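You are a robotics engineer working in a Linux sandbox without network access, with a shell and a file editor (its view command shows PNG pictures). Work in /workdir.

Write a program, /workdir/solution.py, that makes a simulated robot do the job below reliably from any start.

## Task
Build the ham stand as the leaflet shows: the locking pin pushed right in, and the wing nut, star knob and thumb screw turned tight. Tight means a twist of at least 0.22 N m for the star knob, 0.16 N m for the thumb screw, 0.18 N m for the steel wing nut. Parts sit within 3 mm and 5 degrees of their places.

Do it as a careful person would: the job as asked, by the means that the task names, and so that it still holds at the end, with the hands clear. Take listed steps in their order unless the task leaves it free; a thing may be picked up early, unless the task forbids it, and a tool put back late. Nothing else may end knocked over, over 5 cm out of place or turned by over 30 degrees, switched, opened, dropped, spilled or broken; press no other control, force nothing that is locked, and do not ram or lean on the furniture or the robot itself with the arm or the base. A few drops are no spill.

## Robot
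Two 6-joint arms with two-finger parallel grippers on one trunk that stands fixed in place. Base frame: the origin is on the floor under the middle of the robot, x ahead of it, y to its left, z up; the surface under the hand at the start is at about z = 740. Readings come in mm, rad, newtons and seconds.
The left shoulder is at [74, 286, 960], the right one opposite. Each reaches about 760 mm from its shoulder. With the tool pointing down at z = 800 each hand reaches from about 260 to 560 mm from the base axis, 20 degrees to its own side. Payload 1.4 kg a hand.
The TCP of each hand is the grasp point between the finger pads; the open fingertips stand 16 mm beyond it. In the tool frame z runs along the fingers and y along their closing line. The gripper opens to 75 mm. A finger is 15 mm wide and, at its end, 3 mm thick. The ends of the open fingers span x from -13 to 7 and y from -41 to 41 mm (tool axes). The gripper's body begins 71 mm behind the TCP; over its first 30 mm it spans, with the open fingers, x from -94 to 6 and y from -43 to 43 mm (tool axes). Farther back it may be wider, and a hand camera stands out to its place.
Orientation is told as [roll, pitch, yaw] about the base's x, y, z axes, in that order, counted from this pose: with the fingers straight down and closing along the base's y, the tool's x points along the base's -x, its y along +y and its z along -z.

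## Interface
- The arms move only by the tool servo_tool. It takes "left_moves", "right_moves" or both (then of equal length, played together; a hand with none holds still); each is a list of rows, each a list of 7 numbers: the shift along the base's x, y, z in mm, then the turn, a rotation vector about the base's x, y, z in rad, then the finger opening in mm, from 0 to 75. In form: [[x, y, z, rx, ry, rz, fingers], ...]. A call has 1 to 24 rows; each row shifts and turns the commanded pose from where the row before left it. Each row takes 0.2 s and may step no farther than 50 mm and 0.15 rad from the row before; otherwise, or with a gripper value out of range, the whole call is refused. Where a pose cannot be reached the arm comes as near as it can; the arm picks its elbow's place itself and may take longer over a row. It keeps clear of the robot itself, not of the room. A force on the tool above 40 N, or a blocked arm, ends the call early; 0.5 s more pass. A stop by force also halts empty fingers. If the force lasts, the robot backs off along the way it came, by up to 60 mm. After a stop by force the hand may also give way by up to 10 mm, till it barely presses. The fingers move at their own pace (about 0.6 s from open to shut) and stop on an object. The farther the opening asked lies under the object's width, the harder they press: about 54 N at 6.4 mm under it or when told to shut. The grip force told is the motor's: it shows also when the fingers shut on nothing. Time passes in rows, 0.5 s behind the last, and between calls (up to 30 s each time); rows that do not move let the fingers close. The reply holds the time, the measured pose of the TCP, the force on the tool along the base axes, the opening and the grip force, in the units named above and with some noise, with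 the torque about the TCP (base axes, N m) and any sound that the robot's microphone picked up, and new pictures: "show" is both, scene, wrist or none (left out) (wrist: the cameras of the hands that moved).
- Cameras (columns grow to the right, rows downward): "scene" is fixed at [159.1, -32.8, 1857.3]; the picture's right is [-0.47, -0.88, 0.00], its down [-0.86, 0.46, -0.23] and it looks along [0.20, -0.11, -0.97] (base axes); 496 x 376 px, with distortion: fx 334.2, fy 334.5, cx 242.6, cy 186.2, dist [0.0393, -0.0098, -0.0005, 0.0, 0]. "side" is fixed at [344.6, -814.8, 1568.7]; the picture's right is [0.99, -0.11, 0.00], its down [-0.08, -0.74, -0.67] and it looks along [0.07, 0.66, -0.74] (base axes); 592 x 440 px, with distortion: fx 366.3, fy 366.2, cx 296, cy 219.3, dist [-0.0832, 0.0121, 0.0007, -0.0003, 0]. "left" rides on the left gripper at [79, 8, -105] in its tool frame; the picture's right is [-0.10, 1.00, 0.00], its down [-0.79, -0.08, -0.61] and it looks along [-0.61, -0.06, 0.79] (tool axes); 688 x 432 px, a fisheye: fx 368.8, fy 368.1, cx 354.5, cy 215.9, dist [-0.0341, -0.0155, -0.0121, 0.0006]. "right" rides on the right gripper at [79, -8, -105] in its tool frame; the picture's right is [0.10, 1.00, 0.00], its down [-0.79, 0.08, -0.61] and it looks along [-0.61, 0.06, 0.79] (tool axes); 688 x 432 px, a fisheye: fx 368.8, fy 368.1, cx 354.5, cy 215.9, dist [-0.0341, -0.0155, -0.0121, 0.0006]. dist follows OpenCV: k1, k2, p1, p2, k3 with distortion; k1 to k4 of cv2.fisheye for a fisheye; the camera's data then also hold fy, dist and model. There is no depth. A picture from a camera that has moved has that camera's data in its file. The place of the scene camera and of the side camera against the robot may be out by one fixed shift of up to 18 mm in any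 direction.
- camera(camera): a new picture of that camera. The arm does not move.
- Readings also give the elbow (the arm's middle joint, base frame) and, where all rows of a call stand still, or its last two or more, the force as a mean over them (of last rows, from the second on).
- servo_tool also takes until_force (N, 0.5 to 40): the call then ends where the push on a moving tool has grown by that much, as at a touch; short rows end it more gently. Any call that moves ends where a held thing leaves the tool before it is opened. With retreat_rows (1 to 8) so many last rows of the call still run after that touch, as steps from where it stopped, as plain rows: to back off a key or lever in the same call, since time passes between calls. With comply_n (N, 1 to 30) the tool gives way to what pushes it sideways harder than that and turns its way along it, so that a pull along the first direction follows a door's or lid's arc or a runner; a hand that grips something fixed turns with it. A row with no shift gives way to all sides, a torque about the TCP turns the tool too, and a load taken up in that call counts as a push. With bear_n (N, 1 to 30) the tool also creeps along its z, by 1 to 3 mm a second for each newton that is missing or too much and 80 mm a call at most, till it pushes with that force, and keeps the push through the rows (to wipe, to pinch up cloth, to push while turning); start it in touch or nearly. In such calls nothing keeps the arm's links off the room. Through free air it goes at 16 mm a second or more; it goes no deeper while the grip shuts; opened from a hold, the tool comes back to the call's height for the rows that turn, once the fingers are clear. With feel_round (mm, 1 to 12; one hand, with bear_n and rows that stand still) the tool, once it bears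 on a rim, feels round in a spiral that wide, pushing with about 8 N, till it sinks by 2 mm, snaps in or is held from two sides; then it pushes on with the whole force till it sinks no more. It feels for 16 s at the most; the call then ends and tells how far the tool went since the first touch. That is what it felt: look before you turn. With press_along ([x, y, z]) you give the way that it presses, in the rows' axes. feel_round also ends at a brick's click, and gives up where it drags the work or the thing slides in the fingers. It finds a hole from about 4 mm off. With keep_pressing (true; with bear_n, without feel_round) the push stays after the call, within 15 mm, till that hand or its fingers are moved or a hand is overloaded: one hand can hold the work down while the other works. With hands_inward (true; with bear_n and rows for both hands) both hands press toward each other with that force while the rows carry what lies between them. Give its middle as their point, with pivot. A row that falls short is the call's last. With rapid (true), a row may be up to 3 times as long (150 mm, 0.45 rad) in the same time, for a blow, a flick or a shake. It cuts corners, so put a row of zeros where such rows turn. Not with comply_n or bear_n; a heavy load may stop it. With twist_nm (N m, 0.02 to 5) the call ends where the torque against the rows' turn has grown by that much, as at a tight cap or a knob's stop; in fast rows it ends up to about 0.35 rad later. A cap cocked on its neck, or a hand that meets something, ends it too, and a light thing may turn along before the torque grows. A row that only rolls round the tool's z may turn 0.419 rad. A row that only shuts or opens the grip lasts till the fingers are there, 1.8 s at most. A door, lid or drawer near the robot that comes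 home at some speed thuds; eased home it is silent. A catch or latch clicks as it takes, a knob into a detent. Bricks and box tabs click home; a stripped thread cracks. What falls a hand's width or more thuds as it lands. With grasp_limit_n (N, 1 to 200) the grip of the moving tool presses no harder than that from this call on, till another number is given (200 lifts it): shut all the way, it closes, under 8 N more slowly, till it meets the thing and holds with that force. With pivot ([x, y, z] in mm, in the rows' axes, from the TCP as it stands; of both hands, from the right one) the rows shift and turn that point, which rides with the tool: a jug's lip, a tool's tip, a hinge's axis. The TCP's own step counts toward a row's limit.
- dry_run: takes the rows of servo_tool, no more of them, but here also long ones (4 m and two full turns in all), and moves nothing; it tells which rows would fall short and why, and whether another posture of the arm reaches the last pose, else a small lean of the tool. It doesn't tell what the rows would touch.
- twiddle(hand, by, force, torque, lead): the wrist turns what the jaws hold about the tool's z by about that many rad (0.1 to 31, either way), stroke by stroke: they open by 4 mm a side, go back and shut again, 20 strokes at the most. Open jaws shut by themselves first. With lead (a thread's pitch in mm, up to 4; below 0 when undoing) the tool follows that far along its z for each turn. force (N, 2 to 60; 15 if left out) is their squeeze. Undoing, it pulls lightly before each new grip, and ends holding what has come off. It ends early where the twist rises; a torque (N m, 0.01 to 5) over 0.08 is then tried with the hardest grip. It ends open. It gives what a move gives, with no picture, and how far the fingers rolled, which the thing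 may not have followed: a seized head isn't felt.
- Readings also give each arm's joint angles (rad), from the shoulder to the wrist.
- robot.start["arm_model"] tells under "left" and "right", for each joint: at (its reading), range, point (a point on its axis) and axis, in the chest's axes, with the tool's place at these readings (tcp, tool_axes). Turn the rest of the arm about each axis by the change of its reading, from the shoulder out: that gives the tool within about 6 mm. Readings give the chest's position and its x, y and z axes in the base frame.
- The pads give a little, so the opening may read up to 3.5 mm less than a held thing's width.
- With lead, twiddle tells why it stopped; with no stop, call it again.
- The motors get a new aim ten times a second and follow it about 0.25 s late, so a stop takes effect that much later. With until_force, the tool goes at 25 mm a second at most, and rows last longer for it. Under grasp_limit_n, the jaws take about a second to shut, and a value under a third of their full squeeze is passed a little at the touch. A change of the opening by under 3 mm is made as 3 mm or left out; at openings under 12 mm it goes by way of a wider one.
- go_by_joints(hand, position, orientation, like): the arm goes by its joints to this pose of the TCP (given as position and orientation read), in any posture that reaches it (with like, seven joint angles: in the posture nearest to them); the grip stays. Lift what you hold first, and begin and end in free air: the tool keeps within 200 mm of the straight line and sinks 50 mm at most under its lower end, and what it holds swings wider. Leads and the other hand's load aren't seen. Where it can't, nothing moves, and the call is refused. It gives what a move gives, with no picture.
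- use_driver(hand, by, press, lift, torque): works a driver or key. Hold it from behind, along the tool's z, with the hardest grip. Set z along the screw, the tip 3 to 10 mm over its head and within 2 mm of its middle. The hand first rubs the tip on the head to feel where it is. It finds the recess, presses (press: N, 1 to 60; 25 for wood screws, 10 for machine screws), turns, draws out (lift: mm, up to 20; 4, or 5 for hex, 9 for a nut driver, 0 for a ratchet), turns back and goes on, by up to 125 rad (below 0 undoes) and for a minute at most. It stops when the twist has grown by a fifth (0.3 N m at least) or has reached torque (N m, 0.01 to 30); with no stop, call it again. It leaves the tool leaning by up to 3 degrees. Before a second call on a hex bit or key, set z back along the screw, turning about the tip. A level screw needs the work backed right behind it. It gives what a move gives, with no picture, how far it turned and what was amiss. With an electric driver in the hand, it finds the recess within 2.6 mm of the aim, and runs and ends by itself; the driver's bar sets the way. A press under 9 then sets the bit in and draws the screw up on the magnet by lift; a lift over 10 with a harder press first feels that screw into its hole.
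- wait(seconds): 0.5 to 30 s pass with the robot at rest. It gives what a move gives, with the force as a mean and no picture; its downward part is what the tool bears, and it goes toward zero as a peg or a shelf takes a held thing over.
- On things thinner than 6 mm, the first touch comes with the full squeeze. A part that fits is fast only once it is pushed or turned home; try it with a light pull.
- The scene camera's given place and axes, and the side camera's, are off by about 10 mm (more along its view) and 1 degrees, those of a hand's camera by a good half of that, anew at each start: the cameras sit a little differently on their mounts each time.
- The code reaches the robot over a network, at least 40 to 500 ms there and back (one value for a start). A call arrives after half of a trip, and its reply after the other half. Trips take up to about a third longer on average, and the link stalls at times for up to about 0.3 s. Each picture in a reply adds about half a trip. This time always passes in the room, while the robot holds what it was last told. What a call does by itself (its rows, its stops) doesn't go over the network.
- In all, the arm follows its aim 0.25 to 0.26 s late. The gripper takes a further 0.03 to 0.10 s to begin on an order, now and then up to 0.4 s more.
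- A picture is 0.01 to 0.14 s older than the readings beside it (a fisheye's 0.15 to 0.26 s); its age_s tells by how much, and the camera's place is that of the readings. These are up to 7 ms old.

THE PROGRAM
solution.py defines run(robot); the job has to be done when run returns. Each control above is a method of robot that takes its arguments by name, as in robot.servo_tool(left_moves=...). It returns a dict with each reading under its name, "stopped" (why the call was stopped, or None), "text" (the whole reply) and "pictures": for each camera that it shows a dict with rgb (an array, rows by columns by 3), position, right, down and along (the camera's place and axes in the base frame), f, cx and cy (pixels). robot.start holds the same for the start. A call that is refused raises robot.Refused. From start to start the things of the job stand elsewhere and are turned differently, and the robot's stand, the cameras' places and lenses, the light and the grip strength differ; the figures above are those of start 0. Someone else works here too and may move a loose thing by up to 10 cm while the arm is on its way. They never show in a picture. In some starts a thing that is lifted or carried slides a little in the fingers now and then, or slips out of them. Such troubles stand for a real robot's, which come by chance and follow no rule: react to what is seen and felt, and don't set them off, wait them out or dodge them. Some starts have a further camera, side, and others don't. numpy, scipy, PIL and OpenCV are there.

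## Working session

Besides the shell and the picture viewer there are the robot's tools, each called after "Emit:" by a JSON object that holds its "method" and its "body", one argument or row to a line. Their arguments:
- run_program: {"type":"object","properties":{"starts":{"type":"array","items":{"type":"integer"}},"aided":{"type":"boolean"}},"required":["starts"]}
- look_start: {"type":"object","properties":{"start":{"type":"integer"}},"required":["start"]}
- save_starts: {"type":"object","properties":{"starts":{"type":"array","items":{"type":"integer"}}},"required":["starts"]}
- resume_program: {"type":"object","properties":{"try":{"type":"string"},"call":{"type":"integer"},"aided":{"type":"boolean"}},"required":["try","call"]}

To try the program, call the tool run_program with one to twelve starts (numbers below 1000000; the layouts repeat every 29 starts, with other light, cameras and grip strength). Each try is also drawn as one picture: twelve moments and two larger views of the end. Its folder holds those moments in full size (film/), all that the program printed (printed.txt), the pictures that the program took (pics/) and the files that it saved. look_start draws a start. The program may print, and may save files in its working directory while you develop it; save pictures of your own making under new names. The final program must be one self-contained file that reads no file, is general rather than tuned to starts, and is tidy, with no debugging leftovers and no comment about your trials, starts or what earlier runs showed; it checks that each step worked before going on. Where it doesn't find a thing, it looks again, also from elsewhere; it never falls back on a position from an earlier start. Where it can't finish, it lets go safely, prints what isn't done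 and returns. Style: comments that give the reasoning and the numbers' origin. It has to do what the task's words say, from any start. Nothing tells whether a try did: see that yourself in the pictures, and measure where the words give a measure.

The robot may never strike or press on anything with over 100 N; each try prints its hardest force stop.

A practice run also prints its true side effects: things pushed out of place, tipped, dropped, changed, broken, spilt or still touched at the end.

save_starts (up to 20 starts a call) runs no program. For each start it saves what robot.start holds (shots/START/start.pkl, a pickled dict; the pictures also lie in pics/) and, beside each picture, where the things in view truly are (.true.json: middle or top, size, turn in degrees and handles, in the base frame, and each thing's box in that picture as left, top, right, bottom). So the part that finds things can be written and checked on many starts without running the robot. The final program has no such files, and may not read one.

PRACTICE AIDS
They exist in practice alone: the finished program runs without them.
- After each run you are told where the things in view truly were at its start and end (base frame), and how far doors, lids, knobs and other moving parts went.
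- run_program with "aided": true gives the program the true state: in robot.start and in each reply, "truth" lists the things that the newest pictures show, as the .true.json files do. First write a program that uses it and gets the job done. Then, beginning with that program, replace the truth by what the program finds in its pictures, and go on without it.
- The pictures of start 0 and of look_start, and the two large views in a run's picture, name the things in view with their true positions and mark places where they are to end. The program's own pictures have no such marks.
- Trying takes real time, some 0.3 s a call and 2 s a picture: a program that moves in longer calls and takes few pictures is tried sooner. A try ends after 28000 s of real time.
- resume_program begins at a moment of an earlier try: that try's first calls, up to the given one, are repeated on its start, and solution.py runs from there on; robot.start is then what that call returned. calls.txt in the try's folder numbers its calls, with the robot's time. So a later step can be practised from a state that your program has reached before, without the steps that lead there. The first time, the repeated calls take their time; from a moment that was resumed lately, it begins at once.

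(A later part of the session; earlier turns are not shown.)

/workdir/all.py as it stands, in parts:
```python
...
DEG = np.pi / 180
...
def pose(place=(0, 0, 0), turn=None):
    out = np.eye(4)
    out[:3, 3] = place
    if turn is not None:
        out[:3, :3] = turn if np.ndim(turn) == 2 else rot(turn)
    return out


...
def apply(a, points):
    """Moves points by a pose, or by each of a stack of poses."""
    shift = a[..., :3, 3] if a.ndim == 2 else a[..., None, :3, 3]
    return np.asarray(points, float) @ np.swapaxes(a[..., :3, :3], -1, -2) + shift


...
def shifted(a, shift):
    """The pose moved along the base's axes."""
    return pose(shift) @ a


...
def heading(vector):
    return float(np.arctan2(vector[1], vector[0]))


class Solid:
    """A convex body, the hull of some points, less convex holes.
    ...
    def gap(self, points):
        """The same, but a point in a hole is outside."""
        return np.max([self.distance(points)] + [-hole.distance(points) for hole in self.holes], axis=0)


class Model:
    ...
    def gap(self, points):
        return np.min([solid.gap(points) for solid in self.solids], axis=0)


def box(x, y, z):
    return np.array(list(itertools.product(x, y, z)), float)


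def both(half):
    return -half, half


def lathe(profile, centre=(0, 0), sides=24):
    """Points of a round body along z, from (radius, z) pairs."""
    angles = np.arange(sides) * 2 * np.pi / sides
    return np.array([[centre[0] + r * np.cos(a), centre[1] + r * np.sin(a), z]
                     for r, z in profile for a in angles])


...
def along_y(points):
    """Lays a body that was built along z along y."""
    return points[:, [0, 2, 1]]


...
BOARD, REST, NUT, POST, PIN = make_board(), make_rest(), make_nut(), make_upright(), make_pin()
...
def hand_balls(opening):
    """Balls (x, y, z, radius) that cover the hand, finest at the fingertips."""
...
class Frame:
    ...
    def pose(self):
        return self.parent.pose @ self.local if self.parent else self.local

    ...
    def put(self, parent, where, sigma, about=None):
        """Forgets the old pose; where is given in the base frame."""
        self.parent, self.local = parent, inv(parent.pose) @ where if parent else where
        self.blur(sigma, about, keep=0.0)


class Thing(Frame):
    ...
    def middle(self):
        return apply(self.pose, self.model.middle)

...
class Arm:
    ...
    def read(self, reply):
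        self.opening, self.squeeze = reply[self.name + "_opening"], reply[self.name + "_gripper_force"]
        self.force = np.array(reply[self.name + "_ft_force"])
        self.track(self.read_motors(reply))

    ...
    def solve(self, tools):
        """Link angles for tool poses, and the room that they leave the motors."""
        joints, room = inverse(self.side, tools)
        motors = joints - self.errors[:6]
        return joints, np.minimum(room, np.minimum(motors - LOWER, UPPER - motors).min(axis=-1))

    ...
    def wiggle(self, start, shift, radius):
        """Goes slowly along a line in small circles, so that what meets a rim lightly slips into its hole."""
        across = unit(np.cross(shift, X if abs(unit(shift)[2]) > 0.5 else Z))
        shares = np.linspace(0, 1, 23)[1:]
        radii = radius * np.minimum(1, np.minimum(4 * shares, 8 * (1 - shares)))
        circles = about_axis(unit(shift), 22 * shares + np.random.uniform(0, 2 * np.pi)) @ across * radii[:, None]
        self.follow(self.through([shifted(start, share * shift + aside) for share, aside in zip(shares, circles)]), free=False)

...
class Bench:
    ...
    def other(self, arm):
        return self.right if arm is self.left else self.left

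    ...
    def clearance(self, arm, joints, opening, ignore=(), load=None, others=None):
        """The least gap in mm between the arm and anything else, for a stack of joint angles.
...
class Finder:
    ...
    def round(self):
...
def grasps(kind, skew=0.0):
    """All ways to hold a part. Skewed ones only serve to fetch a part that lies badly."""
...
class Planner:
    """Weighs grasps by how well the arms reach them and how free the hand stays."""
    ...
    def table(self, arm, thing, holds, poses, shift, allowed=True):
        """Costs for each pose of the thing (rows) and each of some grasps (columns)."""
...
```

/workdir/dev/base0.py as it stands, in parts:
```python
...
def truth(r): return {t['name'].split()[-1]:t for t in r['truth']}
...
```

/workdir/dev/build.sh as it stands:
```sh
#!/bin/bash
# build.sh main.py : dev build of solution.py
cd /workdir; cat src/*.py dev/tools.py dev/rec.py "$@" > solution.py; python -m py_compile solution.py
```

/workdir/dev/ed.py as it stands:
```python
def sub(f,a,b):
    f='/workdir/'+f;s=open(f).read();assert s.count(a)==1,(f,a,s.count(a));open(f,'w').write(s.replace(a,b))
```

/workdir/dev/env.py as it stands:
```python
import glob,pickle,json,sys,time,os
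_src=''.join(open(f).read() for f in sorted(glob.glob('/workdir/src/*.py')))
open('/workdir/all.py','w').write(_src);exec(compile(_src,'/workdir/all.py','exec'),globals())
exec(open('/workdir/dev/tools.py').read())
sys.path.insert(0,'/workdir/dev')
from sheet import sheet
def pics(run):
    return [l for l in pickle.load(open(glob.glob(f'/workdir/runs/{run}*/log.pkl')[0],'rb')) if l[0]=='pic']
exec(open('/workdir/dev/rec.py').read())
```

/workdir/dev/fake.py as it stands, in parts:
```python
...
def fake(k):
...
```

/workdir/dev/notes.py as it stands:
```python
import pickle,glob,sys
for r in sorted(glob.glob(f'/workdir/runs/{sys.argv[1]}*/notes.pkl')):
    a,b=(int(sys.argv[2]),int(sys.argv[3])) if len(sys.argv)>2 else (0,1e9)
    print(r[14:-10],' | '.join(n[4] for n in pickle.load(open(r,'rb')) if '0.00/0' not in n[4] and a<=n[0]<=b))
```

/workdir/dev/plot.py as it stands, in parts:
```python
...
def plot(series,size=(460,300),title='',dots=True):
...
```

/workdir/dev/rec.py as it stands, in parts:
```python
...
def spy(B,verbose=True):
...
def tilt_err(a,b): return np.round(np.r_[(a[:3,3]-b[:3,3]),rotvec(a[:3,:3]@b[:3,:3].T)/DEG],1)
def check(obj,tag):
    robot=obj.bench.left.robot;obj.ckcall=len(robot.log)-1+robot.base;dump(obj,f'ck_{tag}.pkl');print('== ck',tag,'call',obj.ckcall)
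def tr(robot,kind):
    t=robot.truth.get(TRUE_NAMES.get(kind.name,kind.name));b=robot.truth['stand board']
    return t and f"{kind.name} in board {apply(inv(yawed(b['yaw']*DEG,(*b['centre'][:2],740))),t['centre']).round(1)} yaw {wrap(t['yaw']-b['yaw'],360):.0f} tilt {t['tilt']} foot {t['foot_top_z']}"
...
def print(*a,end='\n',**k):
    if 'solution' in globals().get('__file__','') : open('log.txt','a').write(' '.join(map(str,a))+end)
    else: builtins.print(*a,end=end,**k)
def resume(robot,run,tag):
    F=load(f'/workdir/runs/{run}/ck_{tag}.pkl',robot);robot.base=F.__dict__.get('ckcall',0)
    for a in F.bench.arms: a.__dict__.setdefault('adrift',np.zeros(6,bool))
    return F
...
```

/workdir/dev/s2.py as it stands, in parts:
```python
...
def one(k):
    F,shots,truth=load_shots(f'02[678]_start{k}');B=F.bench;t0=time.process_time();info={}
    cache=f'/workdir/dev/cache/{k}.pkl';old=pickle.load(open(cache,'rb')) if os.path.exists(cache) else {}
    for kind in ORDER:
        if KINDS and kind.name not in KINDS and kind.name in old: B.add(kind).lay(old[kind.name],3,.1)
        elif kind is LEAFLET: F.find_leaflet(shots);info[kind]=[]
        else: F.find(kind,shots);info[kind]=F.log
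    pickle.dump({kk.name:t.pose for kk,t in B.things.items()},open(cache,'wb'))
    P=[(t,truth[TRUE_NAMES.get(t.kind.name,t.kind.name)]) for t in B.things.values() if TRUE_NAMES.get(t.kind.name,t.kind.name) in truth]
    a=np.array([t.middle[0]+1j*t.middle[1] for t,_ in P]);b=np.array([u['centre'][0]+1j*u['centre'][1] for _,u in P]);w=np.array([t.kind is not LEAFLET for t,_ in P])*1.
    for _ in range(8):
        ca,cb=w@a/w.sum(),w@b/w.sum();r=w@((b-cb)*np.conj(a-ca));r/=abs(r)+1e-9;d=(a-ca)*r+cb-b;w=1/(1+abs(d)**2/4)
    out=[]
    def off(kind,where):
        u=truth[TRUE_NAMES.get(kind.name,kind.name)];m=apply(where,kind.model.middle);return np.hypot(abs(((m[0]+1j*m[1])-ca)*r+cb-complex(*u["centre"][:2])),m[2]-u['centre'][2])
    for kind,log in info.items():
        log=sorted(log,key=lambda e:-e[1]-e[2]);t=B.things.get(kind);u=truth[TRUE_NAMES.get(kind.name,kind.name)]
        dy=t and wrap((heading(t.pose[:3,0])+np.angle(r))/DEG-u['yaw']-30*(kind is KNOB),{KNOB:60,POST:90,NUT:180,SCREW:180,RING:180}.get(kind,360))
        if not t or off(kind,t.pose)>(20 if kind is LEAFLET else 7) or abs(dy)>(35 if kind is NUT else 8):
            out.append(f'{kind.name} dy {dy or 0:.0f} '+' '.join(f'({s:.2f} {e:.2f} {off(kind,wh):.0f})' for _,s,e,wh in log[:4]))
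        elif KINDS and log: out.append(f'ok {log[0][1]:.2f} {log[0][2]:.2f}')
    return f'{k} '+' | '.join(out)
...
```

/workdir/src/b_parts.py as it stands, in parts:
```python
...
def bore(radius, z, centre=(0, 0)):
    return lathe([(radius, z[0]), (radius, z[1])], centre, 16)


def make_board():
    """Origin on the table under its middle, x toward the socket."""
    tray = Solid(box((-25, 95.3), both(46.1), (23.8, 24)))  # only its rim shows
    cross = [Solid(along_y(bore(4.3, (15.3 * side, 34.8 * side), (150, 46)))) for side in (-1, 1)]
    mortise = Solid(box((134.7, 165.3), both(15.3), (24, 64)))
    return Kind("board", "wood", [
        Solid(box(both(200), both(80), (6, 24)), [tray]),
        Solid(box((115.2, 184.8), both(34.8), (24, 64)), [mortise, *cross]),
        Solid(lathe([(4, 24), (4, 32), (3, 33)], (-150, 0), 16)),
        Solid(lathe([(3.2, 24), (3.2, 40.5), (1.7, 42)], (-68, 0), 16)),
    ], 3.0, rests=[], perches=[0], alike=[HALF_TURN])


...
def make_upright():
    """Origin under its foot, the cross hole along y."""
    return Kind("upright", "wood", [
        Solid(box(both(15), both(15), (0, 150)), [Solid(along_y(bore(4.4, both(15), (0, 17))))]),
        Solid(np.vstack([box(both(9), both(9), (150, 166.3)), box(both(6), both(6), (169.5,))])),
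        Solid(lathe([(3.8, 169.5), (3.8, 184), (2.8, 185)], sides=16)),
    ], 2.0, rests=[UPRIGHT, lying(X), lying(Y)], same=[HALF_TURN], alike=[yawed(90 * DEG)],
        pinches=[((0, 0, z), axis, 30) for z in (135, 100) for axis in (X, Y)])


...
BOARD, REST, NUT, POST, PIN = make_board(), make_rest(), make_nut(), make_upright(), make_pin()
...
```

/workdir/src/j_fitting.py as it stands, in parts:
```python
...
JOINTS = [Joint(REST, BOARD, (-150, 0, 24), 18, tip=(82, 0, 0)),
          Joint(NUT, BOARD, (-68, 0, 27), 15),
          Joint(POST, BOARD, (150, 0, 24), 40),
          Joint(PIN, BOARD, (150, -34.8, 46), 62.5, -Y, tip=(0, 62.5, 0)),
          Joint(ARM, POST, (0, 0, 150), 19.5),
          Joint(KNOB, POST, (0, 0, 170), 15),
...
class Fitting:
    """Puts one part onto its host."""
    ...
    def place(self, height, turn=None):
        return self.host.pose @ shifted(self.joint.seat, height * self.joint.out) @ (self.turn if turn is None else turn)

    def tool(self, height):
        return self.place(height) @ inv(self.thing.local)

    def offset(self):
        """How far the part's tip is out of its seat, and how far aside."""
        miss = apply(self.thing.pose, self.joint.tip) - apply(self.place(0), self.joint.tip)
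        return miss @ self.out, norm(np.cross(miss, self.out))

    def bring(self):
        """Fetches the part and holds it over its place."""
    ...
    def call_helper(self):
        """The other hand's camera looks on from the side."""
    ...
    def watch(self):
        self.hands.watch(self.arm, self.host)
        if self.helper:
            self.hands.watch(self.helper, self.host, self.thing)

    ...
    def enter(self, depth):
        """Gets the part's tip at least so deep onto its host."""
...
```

View /workdir/v/a.png

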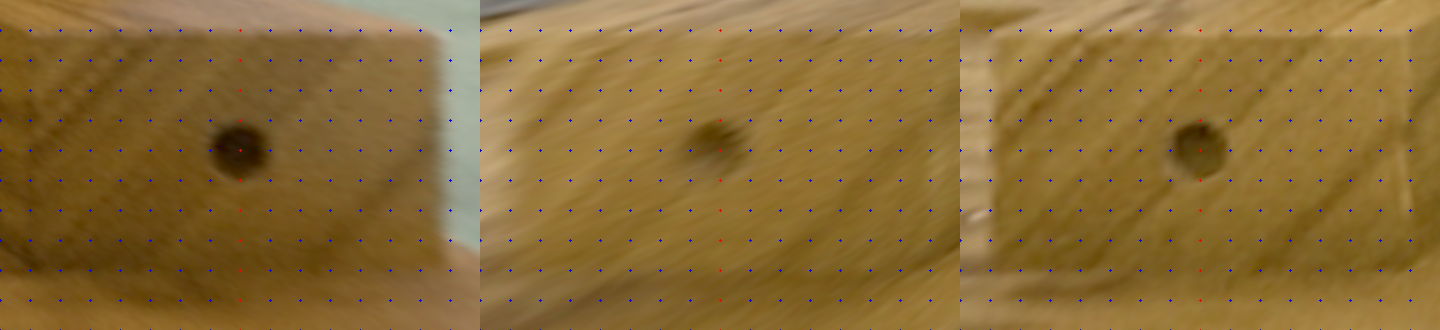

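```bash
cd /workdir && cat > /tmp/e.py <<'EOF'
import sys;sys.path.insert(0,'/workdir/dev')
from ed import sub
sub('src/b_parts.py','bore(4.3, (15.3 * side, 34.8 * side), (150, 46))','bore(4.6, (15.3 * side, 34.8 * side), (150, 44.5))')
sub('src/b_parts.py','''        Solid(box(both(15), both(15), (0, 150)), [Solid(along_y(bore(4.4, both(15), (0, 17))))]),
        Solid(np.vstack([box(both(9), both(9), (150, 166.3)), box(both(6), both(6), (169.5,))])),
        Solid(lathe([(3.8, 169.5), (3.8, 184), (2.8, 185)], sides=16)),''','''        Solid(np.vstack([box(both(13), both(13), (0,)), box(both(15), both(15), (4, 150))]),
              [Solid(along_y(bore(4.5, both(15), (0, 20.3))))]),
        Solid(np.vstack([box(both(9), both(9), (150, 165.5)), box(both(7), both(7), (169,))])),
        Solid(lathe([(3.5, 169), (3.5, 184), (2.5, 185)], sides=16)),''')
sub('src/j_fitting.py','(150, -34.8, 46)','(150, -34.8, 44.5)')
EOF
python /tmp/e.py
cat > dev/m9.py <<'EOF'

@guarded
def run(robot):
    H=resume(robot,'038_start3','pin');B=H.bench;spy(B,False);F=H.finder
    J=JOINTS[3]
    W=Fitting(H,J);W.bring();W.call_helper();arm=W.arm;print(W.arm.name,W.helper and W.helper.name,W.arm.grip.tool.round(2));check(W,'hover3')
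    W.enter(4);check(W,'in3')
    def rep(tag):
        k=W.offset();W.watch();print(tag,len(robot.log)-1,np.round(k,1),np.round(W.offset(),1),tilt_err(W.thing.pose,W.place(0))[3:],arm.force,tr(robot,PIN),robot.truth['stand board']['centre'],robot.truth['stand board']['yaw'])
    for i in range(7):
        h=W.offset()[0];arm.wiggle(W.tool(h),-12*W.out,1);print(arm.force);rep('sink')
    check(W,'end3')
EOF
dev/build.sh dev/m9.py
```

```text
(no output)
```

Emit:
{"method": "resume_program", "body": {
  "try": "038_start3",
  "call": 580,
  "aided": true
}}

```text
start 3: the program ran to its end; ended at 1426 s after 94 calls; force stops 0; side effects: none; picture: runs/039_start3/film.png
truly, at the start (base frame, mm): stand board middle [419.0, -87.0, 772.0], turned -89.0 degrees; spiked rest middle [297.0, 373.0, 765.0], turned 109.0 degrees; upright middle [517.0, 404.0, 832.0], turned -123.0 degrees; locking pin middle [293.0, -328.0, 751.0], turned 163.0 degrees; wooden arm middle [585.0, -402.0, 750.0], turned -101.0 degrees; hoof ring middle [442.0, 259.0, 818.0], turned -91.0 degrees; steel wing nut middle [295.0, -99.0, 747.0], turned -139.0 degrees; star knob middle [456.0, -363.0, 751.0], turned 128.0 degrees; thumb screw middle [547.0, 155.0, 748.0], turned 176.0 degrees; pine holder middle [442.0, 264.0, 762.0], turned -91.0 degrees; leaflet middle [722.0, -101.0, 873.0], turned -88.0 degrees
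truly, at the end (base frame, mm): stand board middle [418.0, -87.0, 772.0], turned -89.0 degrees; spiked rest middle [417.0, 29.0, 789.0], turned -89.0 degrees; upright middle [420.0, -237.0, 856.0], turned 90.0 degrees; locking pin middle [262.0, -50.0, 751.0], turned -163.0 degrees; wooden arm middle [585.0, -402.0, 750.0], turned -101.0 degrees; hoof ring middle [442.0, 259.0, 818.0], turned -91.0 degrees; steel wing nut middle [417.0, -19.0, 778.0], turned 36.0 degrees; star knob middle [456.0, -363.0, 751.0], turned 128.0 degrees; thumb screw middle [547.0, 155.0, 748.0], turned 176.0 degrees; pine holder middle [442.0, 264.0, 762.0], turned -91.0 degrees
EXC <run_path>.Trouble: the grip on the locking pin is 0.0 mm wide
```

```bash
cd /workdir && cat runs/039*/log.txt | cut -c1-300
```

```text
close_on:1711 < take:1714 < fetch:1758 < bring:1821 < run:2064 < run:2055 Trouble('the grip on the locking pin is 0.0 mm wide')
calls 95 pics 0 real 115 robot 92 clock 1425.9
```

```bash
cd /workdir && export OMP_NUM_THREADS=1; python dev/notes.py 039 | tr '|' '\n' | grep pin | tr '\n' '|'; python dev/show.py 039 pin pad90 $(python dev/notes.py 039 | tr '|' '\n' | grep pin | sed 's/^[^:]*[lr]\([0-9]*\):.*/\1/' | uniq | tail -12)
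```

```text
 r3: pin 0.54/111/10 d2.2/0.9 | r5: pin 0.45/106/7 d1.5/0.1 | r16: pin 0.61/81/10 d5.8/5.5 | r20: pin 0.70/80/1 d0.5/0.3 | r26: pin 0.69/94/2 d3.8/0.3 | r28: pin 0.63/109/6 d0.9/1.0 | r31: pin 0.53/112/2 d0.5/0.5 | r41: pin 0.54/108/19 d4.3/2.4 | r44: pin 0.50/106/4 d0.7/3.6 | r52: pin 0.57/115/3 d2.4/1.7 | l57: pin 0.41/88/17 d1.9/0.4 | l59: pin 0.41/96/3 d0.3/0.4 | l65: pin 0.36/72/1 d1.1/1.3 | l65: pin 0.58/57/5 d11.5/7.4 | l67: pin 0.71/56/0 d0.6/1.3 | l74: pin 0.66/82/6 d6.5/1.5 | l76: pin 0.51/104/4 d1.0/0.5 | l85: pin 0.52/102/2 d0.7/0.4|
```

View /workdir/v/a.png

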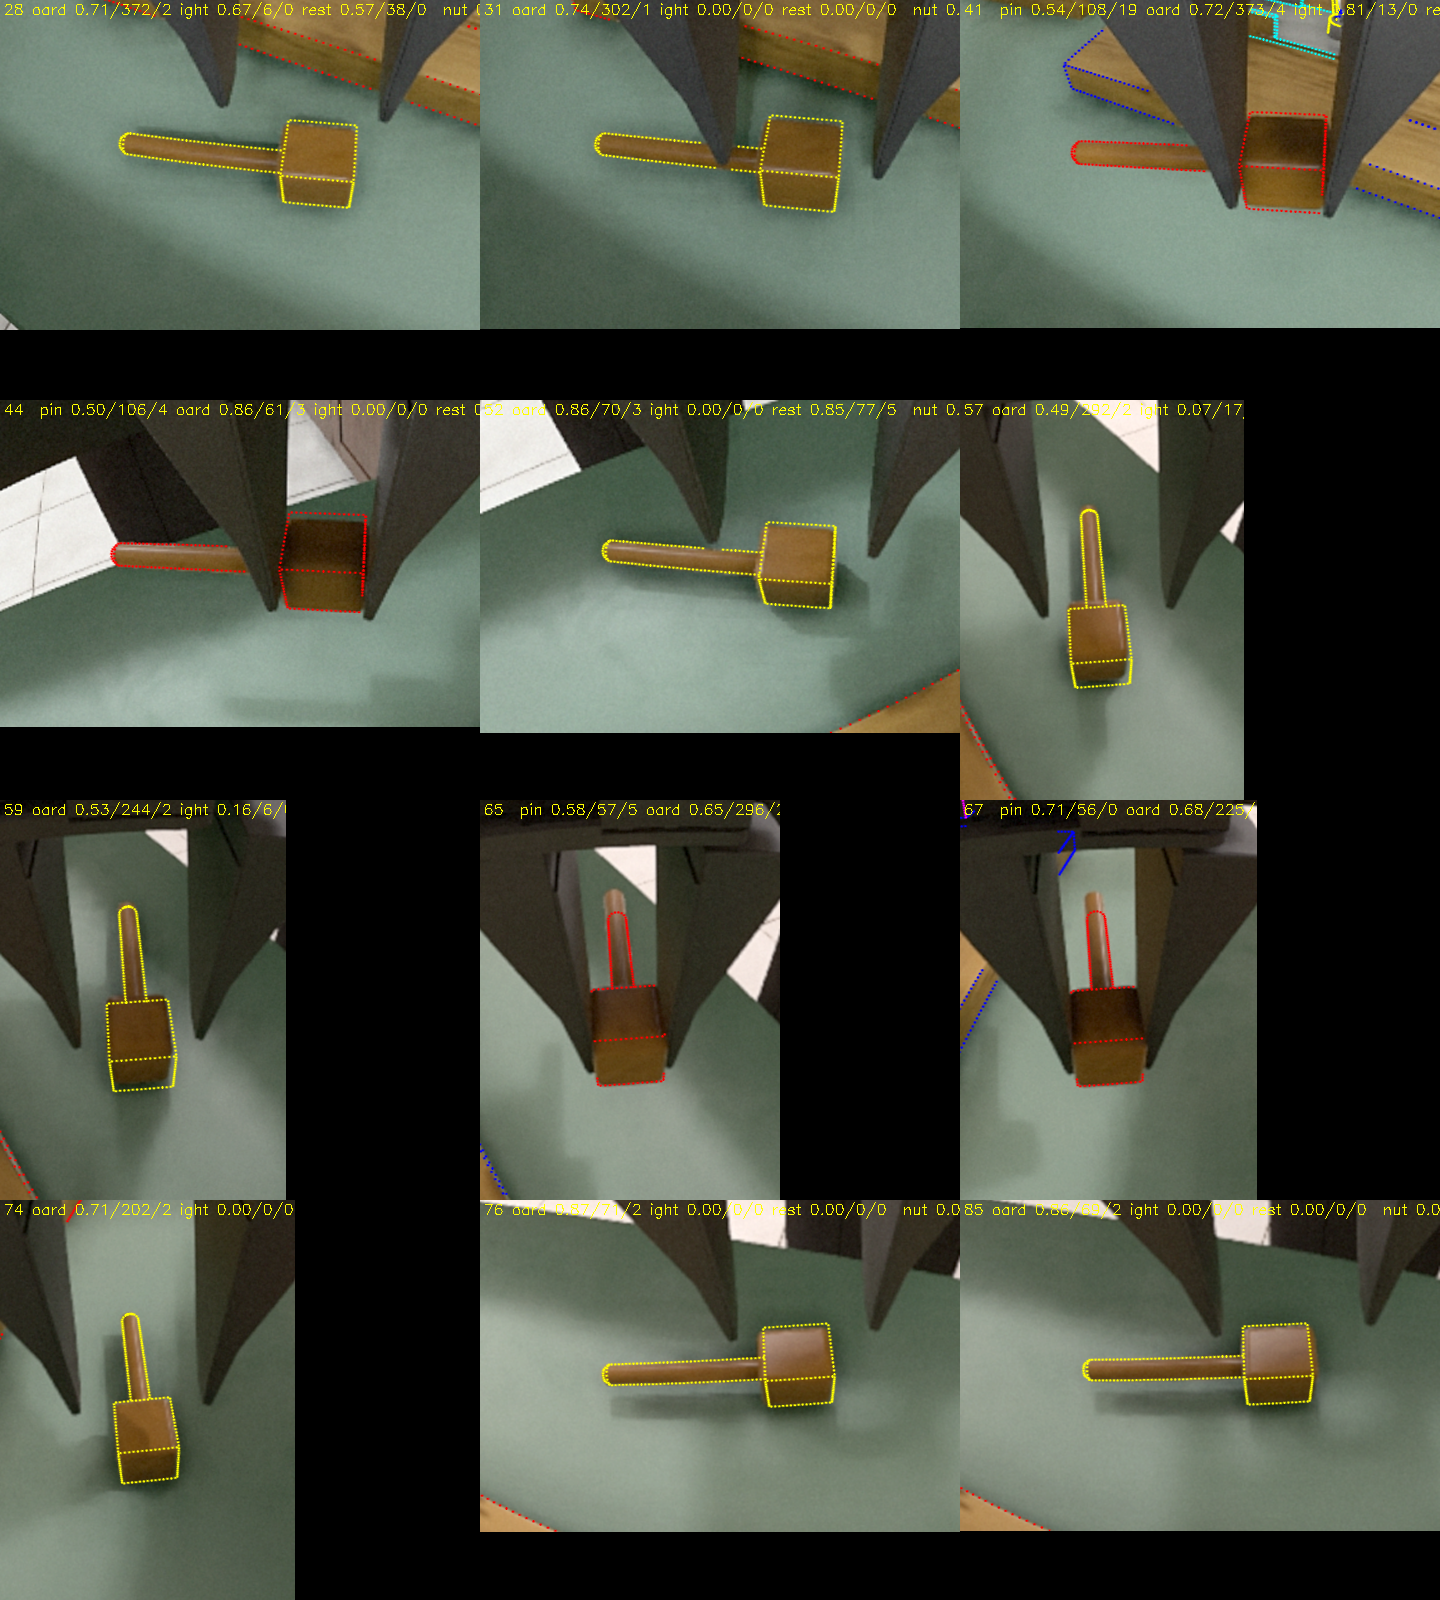

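```bash
cd /workdir && export OMP_NUM_THREADS=1; cat > dev/p4.py <<'EOF'
from fake import *
Rs=Rotation.random(6000,0).as_matrix();Rs=Rs[Rs[:,2,2]<-.1]
for k in map(int,sys.argv[1:] or range(29)):
    B=fake(k);P=Planner(B);b=B.things[BOARD];line=f'{k:2d} {b.middle[:2].round()} {heading(b.pose[:3,0])/DEG:.0f}'
    for J in JOINTS[:3]:
        th=B.things[J.kind];th.put(b,b.pose@J.seat,np.ones(6)*.01)
    J=JOINTS[3];th=B.things[PIN];out=-b.pose[:3,1]
    H=[g for g in grasps(PIN) if g.width<22 and abs(g.tool[0,1])>.9]
    for leave in (0,20,35):
        line+=f' |{leave} '
        for arm in B.arms:
            c=P.table(arm,th,H,[shifted(b.pose@J.seat,leave*out)],out*(72-leave))[0];g=H[c.argmin()]
            line+=f'{arm.name[0]}{c.min():.1f}({np.arctan2(g.tool[1,2],-g.tool[2,2])/DEG:.0f}) ' if c.min()<99 else ''
    # pushes
    th.put(b,b.pose@J.seat,np.ones(6)*.01);T=np.tile(np.eye(4),(len(Rs),1,1));T[:,:3,:3]=Rs;T[:,:3,3]=(0,-27,0)-Rs@(2,0,14)
    balls=hand_balls(0);ok=np.array([(PIN.model.gap(apply(t,balls[:,:3]))-balls[:,3]).min()>-1 for t in T]);T=th.pose@T[ok];line+=' |push '
    for arm in B.arms:
        j,room=arm.solve(np.array([T,shifted(T,40*out)]));room=room.min(0);i=np.flatnonzero(room>.1)
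        if len(i):
            c=np.minimum(*[B.clearance(arm,jj[i],0,(th,B.other(arm))) for jj in j]);i=i[c>4]
        if len(i): line+=f'{arm.name[0]}{len(i)}({np.arcsin((T[i,:3,2]@-out).max())/DEG:.0f}) '
    print(line,flush=True)
EOF
python dev/p4.py
```

```text
 0 [ 494. -150.] -87 |0 r0.6(45)  |20 r0.3(38)  |35 r0.3(30)  |push l4(65) r140(62) 
 1 [565. -37.] -84 |0 r0.4(52)  |20 r0.2(38)  |35 r0.2(30)  |push l18(82) r161(67) 
 2 [384. -56.] -94 |0  |20  |35  |push l17(32) r35(31) 
 3 [419. -87.] -89 |0 r1.2(38)  |20 r0.7(30)  |35 r0.5(30)  |push l15(45) r75(45) 
 4 [510. -70.] -90 |0 r0.5(45)  |20 r0.3(38)  |35 r0.3(30)  |push l28(71) r134(67) 
 5 [485. -23.] -89 |0 l0.4(60) r0.5(45)  |20 l0.3(52) r0.3(38)  |35 l0.3(52) r0.3(30)  |push l39(74) r114(67) 
 6 [410.  30.] -90 |0  |20 l0.9(30) r1.0(30)  |35 l0.5(22) r0.5(22)  |push l31(45) r54(45) 
 7 [478. -80.] 97 |0  |20  |35  |push 
 8 [ 367. -169.] -91 |0  |20  |35  |push l6(15) r35(25) 
 9 [377.  24.] -88 |0  |20  |35  |push l25(34) r37(34) 
10 [ 538. -127.] -92 |0 r0.5(45)  |20 r0.3(38)  |35 r0.3(30)  |push l8(71) r151(67) 
11 [561.  24.] -90 |0 l0.4(60) r0.4(52)  |20 l0.3(52) r0.2(38)  |35 l0.3(52) r0.2(30)  |push l58(76) r131(71) 
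12 [475. -35.] -85 |0 l0.9(60) r0.6(45)  |20 l0.6(60) r0.3(38)  |35 l0.5(60) r0.3(30)  |push l30(69) r118(65) 
13 [483. -39.] -101 |0 l0.4(52) r0.5(45)  |20 l0.2(45) r0.3(38)  |35 l0.2(45) r0.3(30)  |push l53(67) r84(67) 
14 [ 520. -104.] -91 |0 r0.5(45)  |20 r0.3(38)  |35 r0.3(30)  |push l14(71) r143(67) 
15 [586. -65.] 88 |0  |20  |35  |push 
16 [460. -20.] -90 |0 l0.4(52) r0.6(45)  |20 l0.3(52) r0.3(38)  |35 l0.3(52) r0.3(30)  |push l36(67) r98(61) 
17 [508. -23.] -92 |0 l0.4(60) r0.5(45)  |20 l0.3(52) r0.3(38)  |35 l0.3(52) r0.2(30)  |push l50(74) r136(71) 
18 [ 465. -157.] -90 |0 r0.9(38)  |20 r0.5(38)  |35 r0.3(30)  |push l4(33) r109(48) 
19 [ 337. -146.] -94 |0  |20  |35  |push l7(13) r7(15) 
20 [474. -22.] -99 |0 l0.4(52) r0.5(52)  |20 l0.3(45) r0.3(38)  |35 l0.2(38) r0.3(30)  |push l47(67) r82(67) 
21 [ 484. -108.] -91 |0 r0.7(45)  |20 r0.4(38)  |35 r0.3(30)  |push l17(67) r115(61) 
22 [427. -17.] 92 |0  |20  |35  |push 
23 [457.  -8.] 75 |0  |20  |35  |push 
24 [ 460. -139.] -87 |0 r0.9(38)  |20 r0.5(38)  |35 r0.3(30)  |push l8(45) r110(52) 
25 [465. -85.] -90 |0 r0.8(45)  |20 r0.4(38)  |35 r0.3(30)  |push l24(67) r95(55) 
26 [ 425. -153.] -92 |0 r2.2(38)  |20 r0.8(30)  |35 r0.6(30)  |push l10(45) r75(43) 
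27 [ 465. -112.] -90 |0 r0.8(38)  |20 r0.4(38)  |35 r0.3(30)  |push l14(67) r107(52) 
28 [415. -30.] -94 |0  |20  |35 l1.0(22) r0.6(22)  |push l25(42) r49(45) 
```

```bash
cd /workdir && export OMP_NUM_THREADS=1; cat > dev/p5.py <<'EOF'
from fake import *
Rs=Rotation.random(30000,0).as_matrix();Rs=Rs[(Rs[:,2,2]<-.1)]
import matplotlib;matplotlib.use('Agg');import matplotlib.pyplot as plt
fig,ax=plt.subplots(2,4,figsize=(16,8))
for k,a in zip((2,8,9,19,7,15,22,23),ax.ravel()):
    B=fake(k);b=B.things[BOARD]
    for J in JOINTS[:4]:
        th=B.things[J.kind];th.put(b,b.pose@J.seat,np.ones(6)*.01)
    out=-b.pose[:3,1];T=np.tile(np.eye(4),(len(Rs),1,1));T[:,:3,:3]=Rs;T[:,:3,3]=(0,-12,0)-Rs@(0,0,9);T=th.pose@T
    for arm,col in zip(B.arms,'rb'):
        j,room=arm.solve(np.array([shifted(T,35*out),shifted(T,70*out)]));room=room.min(0);i=np.flatnonzero(room>.05)
        if len(i):
            c=np.minimum(*[B.clearance(arm,jj[i],30,(th,B.other(arm))) for jj in j]);i=i[c>2]
        y=Rs[i,:,1]*np.sign(Rs[i,0,1])[:,None];a.plot(np.arctan2(y[:,1],y[:,0])/DEG,np.arcsin(y[:,2])/DEG,col+'.',ms=3)
    a.set_title(f'{k} {b.middle[:2].round()}');a.set_xlim(-90,90);a.set_ylim(-90,90);a.grid()
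plt.tight_layout();plt.savefig('/workdir/v/a.png',dpi=85)
EOF
python dev/p5.py 2>&1 | tail -3; ls runs/038_start3/film | head -20
```

```text
    import matplotlib;matplotlib.use('Agg');import matplotlib.pyplot as plt
    ^^^^^^^^^^^^^^^^^
ModuleNotFoundError: No module named 'matplotlib'
00_961s.png
01_961s.png
02_1016s.png
03_1016s.png
04_1074s.png
05_1074s.png
06_1134s.png
07_1134s.png
08_1195s.png
09_1195s.png
10_1217s.png
11_1217s.png
```

View /workdir/v/a.png

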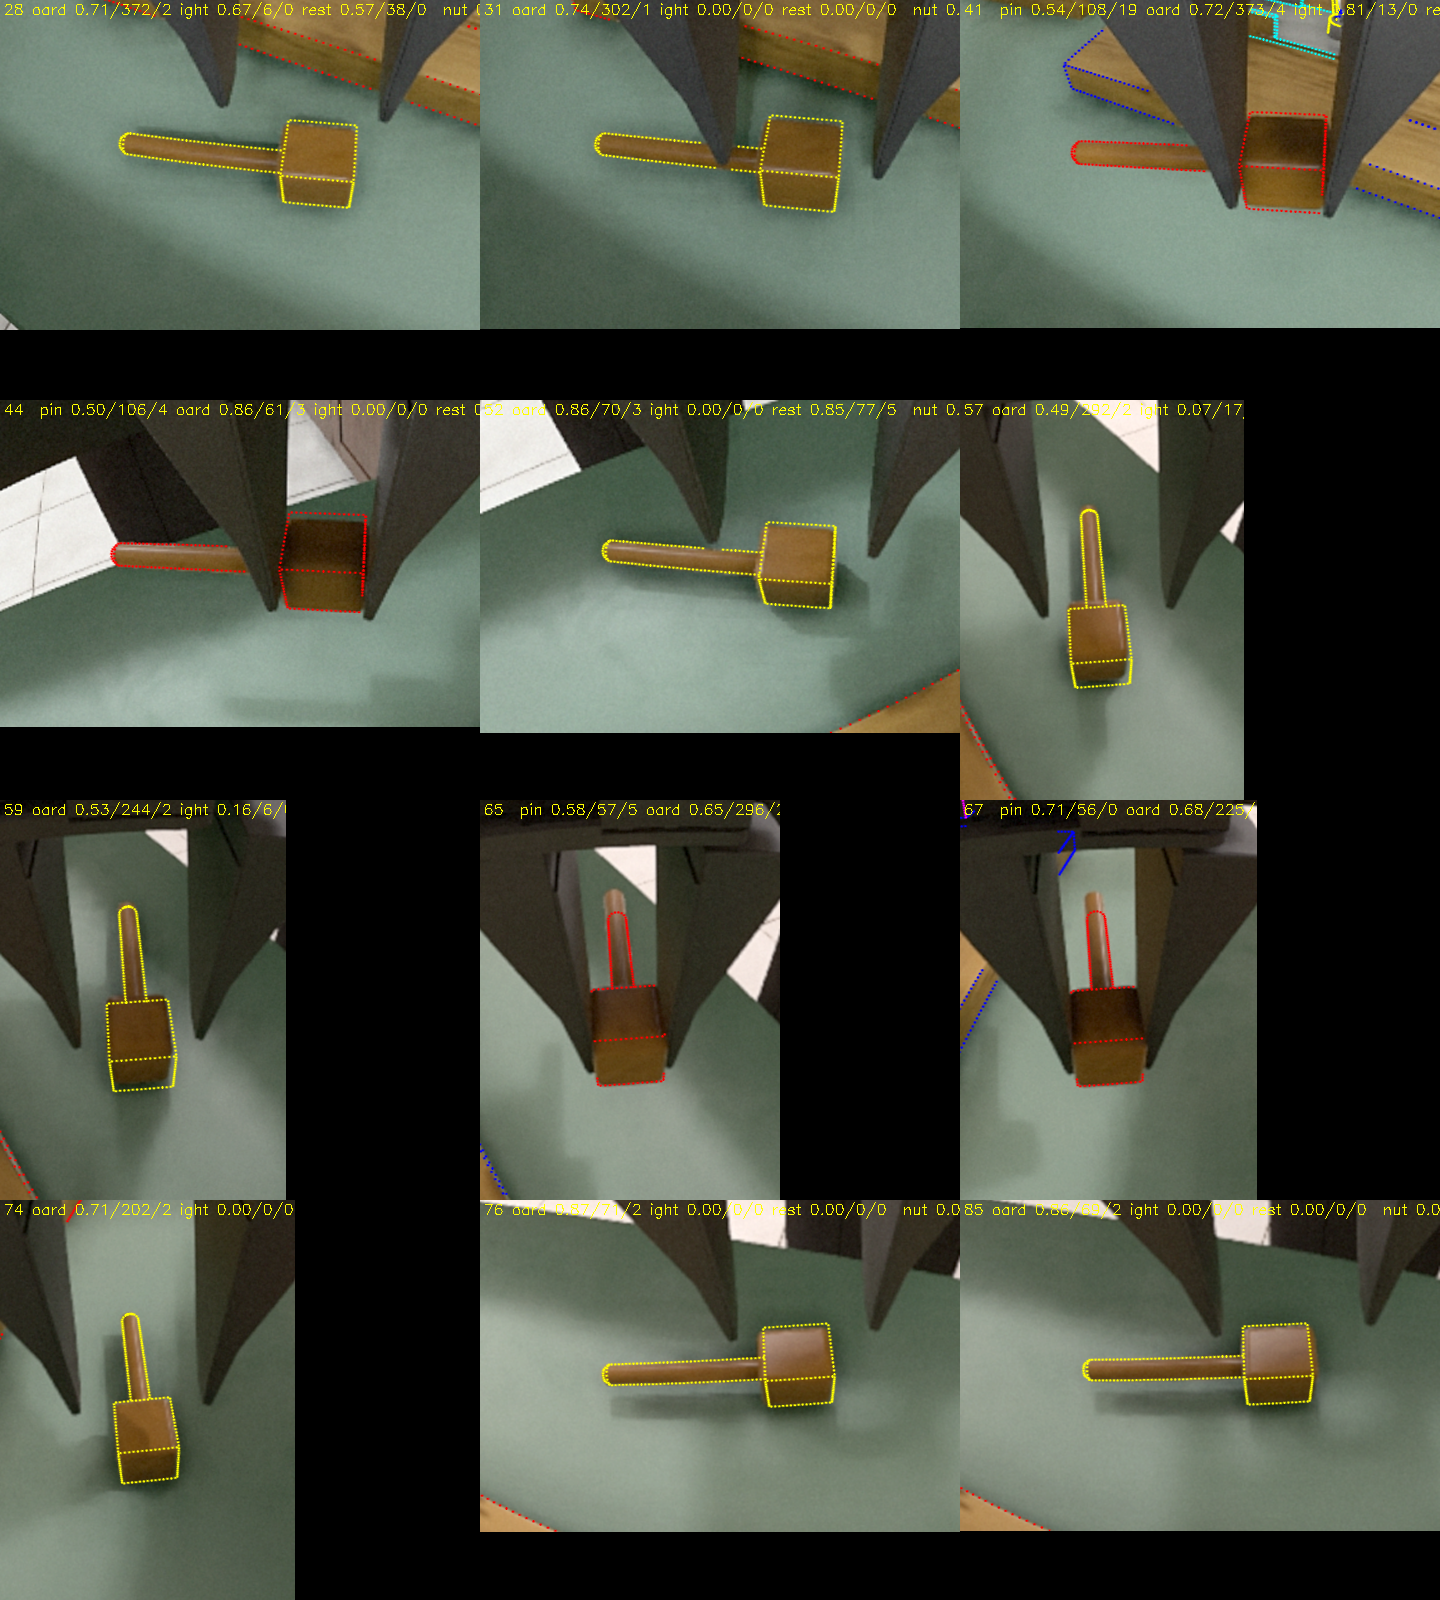

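View /workdir/start0/pics/000_side.png

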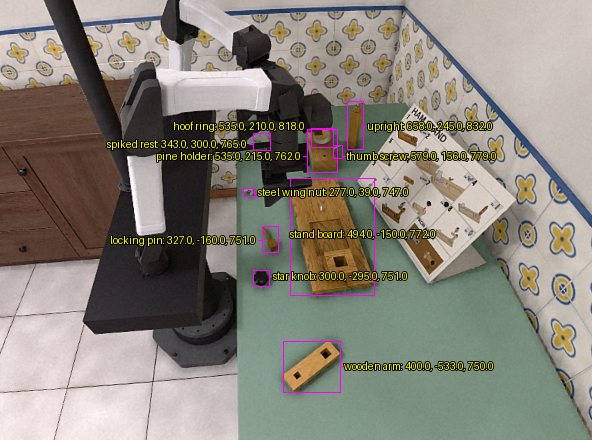

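```bash
cd /workdir && export OMP_NUM_THREADS=1; python - <<'EOF'
s=open('dev/p5.py').read()
s=s.replace("import matplotlib;matplotlib.use('Agg');import matplotlib.pyplot as plt\nfig,ax=plt.subplots(2,4,figsize=(16,8))","ax=np.full((8,360,360,3),255,np.uint8);ax[:,::60]=200;ax[:,:,::60]=200").replace("ax.ravel()","ax")
s=s.replace("a.plot(np.arctan2(y[:,1],y[:,0])/DEG,np.arcsin(y[:,2])/DEG,col+'.',ms=3)","[cv2.circle(a,(int(180+2*u),int(180-2*v)),1,col,-1) for u,v in zip(np.arctan2(y[:,1],y[:,0])/DEG,np.arcsin(y[:,2])/DEG)]").replace("'rb'","((255,0,0),(0,0,255))")
s=s[:s.index("    a.set_title")]+"    cv2.putText(a,f'{k} {b.middle[:2].round()}',(3,14),0,.5,(0,0,0));a[-1]=0;a[:,-1]=0\nsheet(list(ax),4)\n"
open('dev/p5.py','w').write(s)
EOF
python dev/p5.py 2>&1 | tail -3
```

```text
(no output)
```

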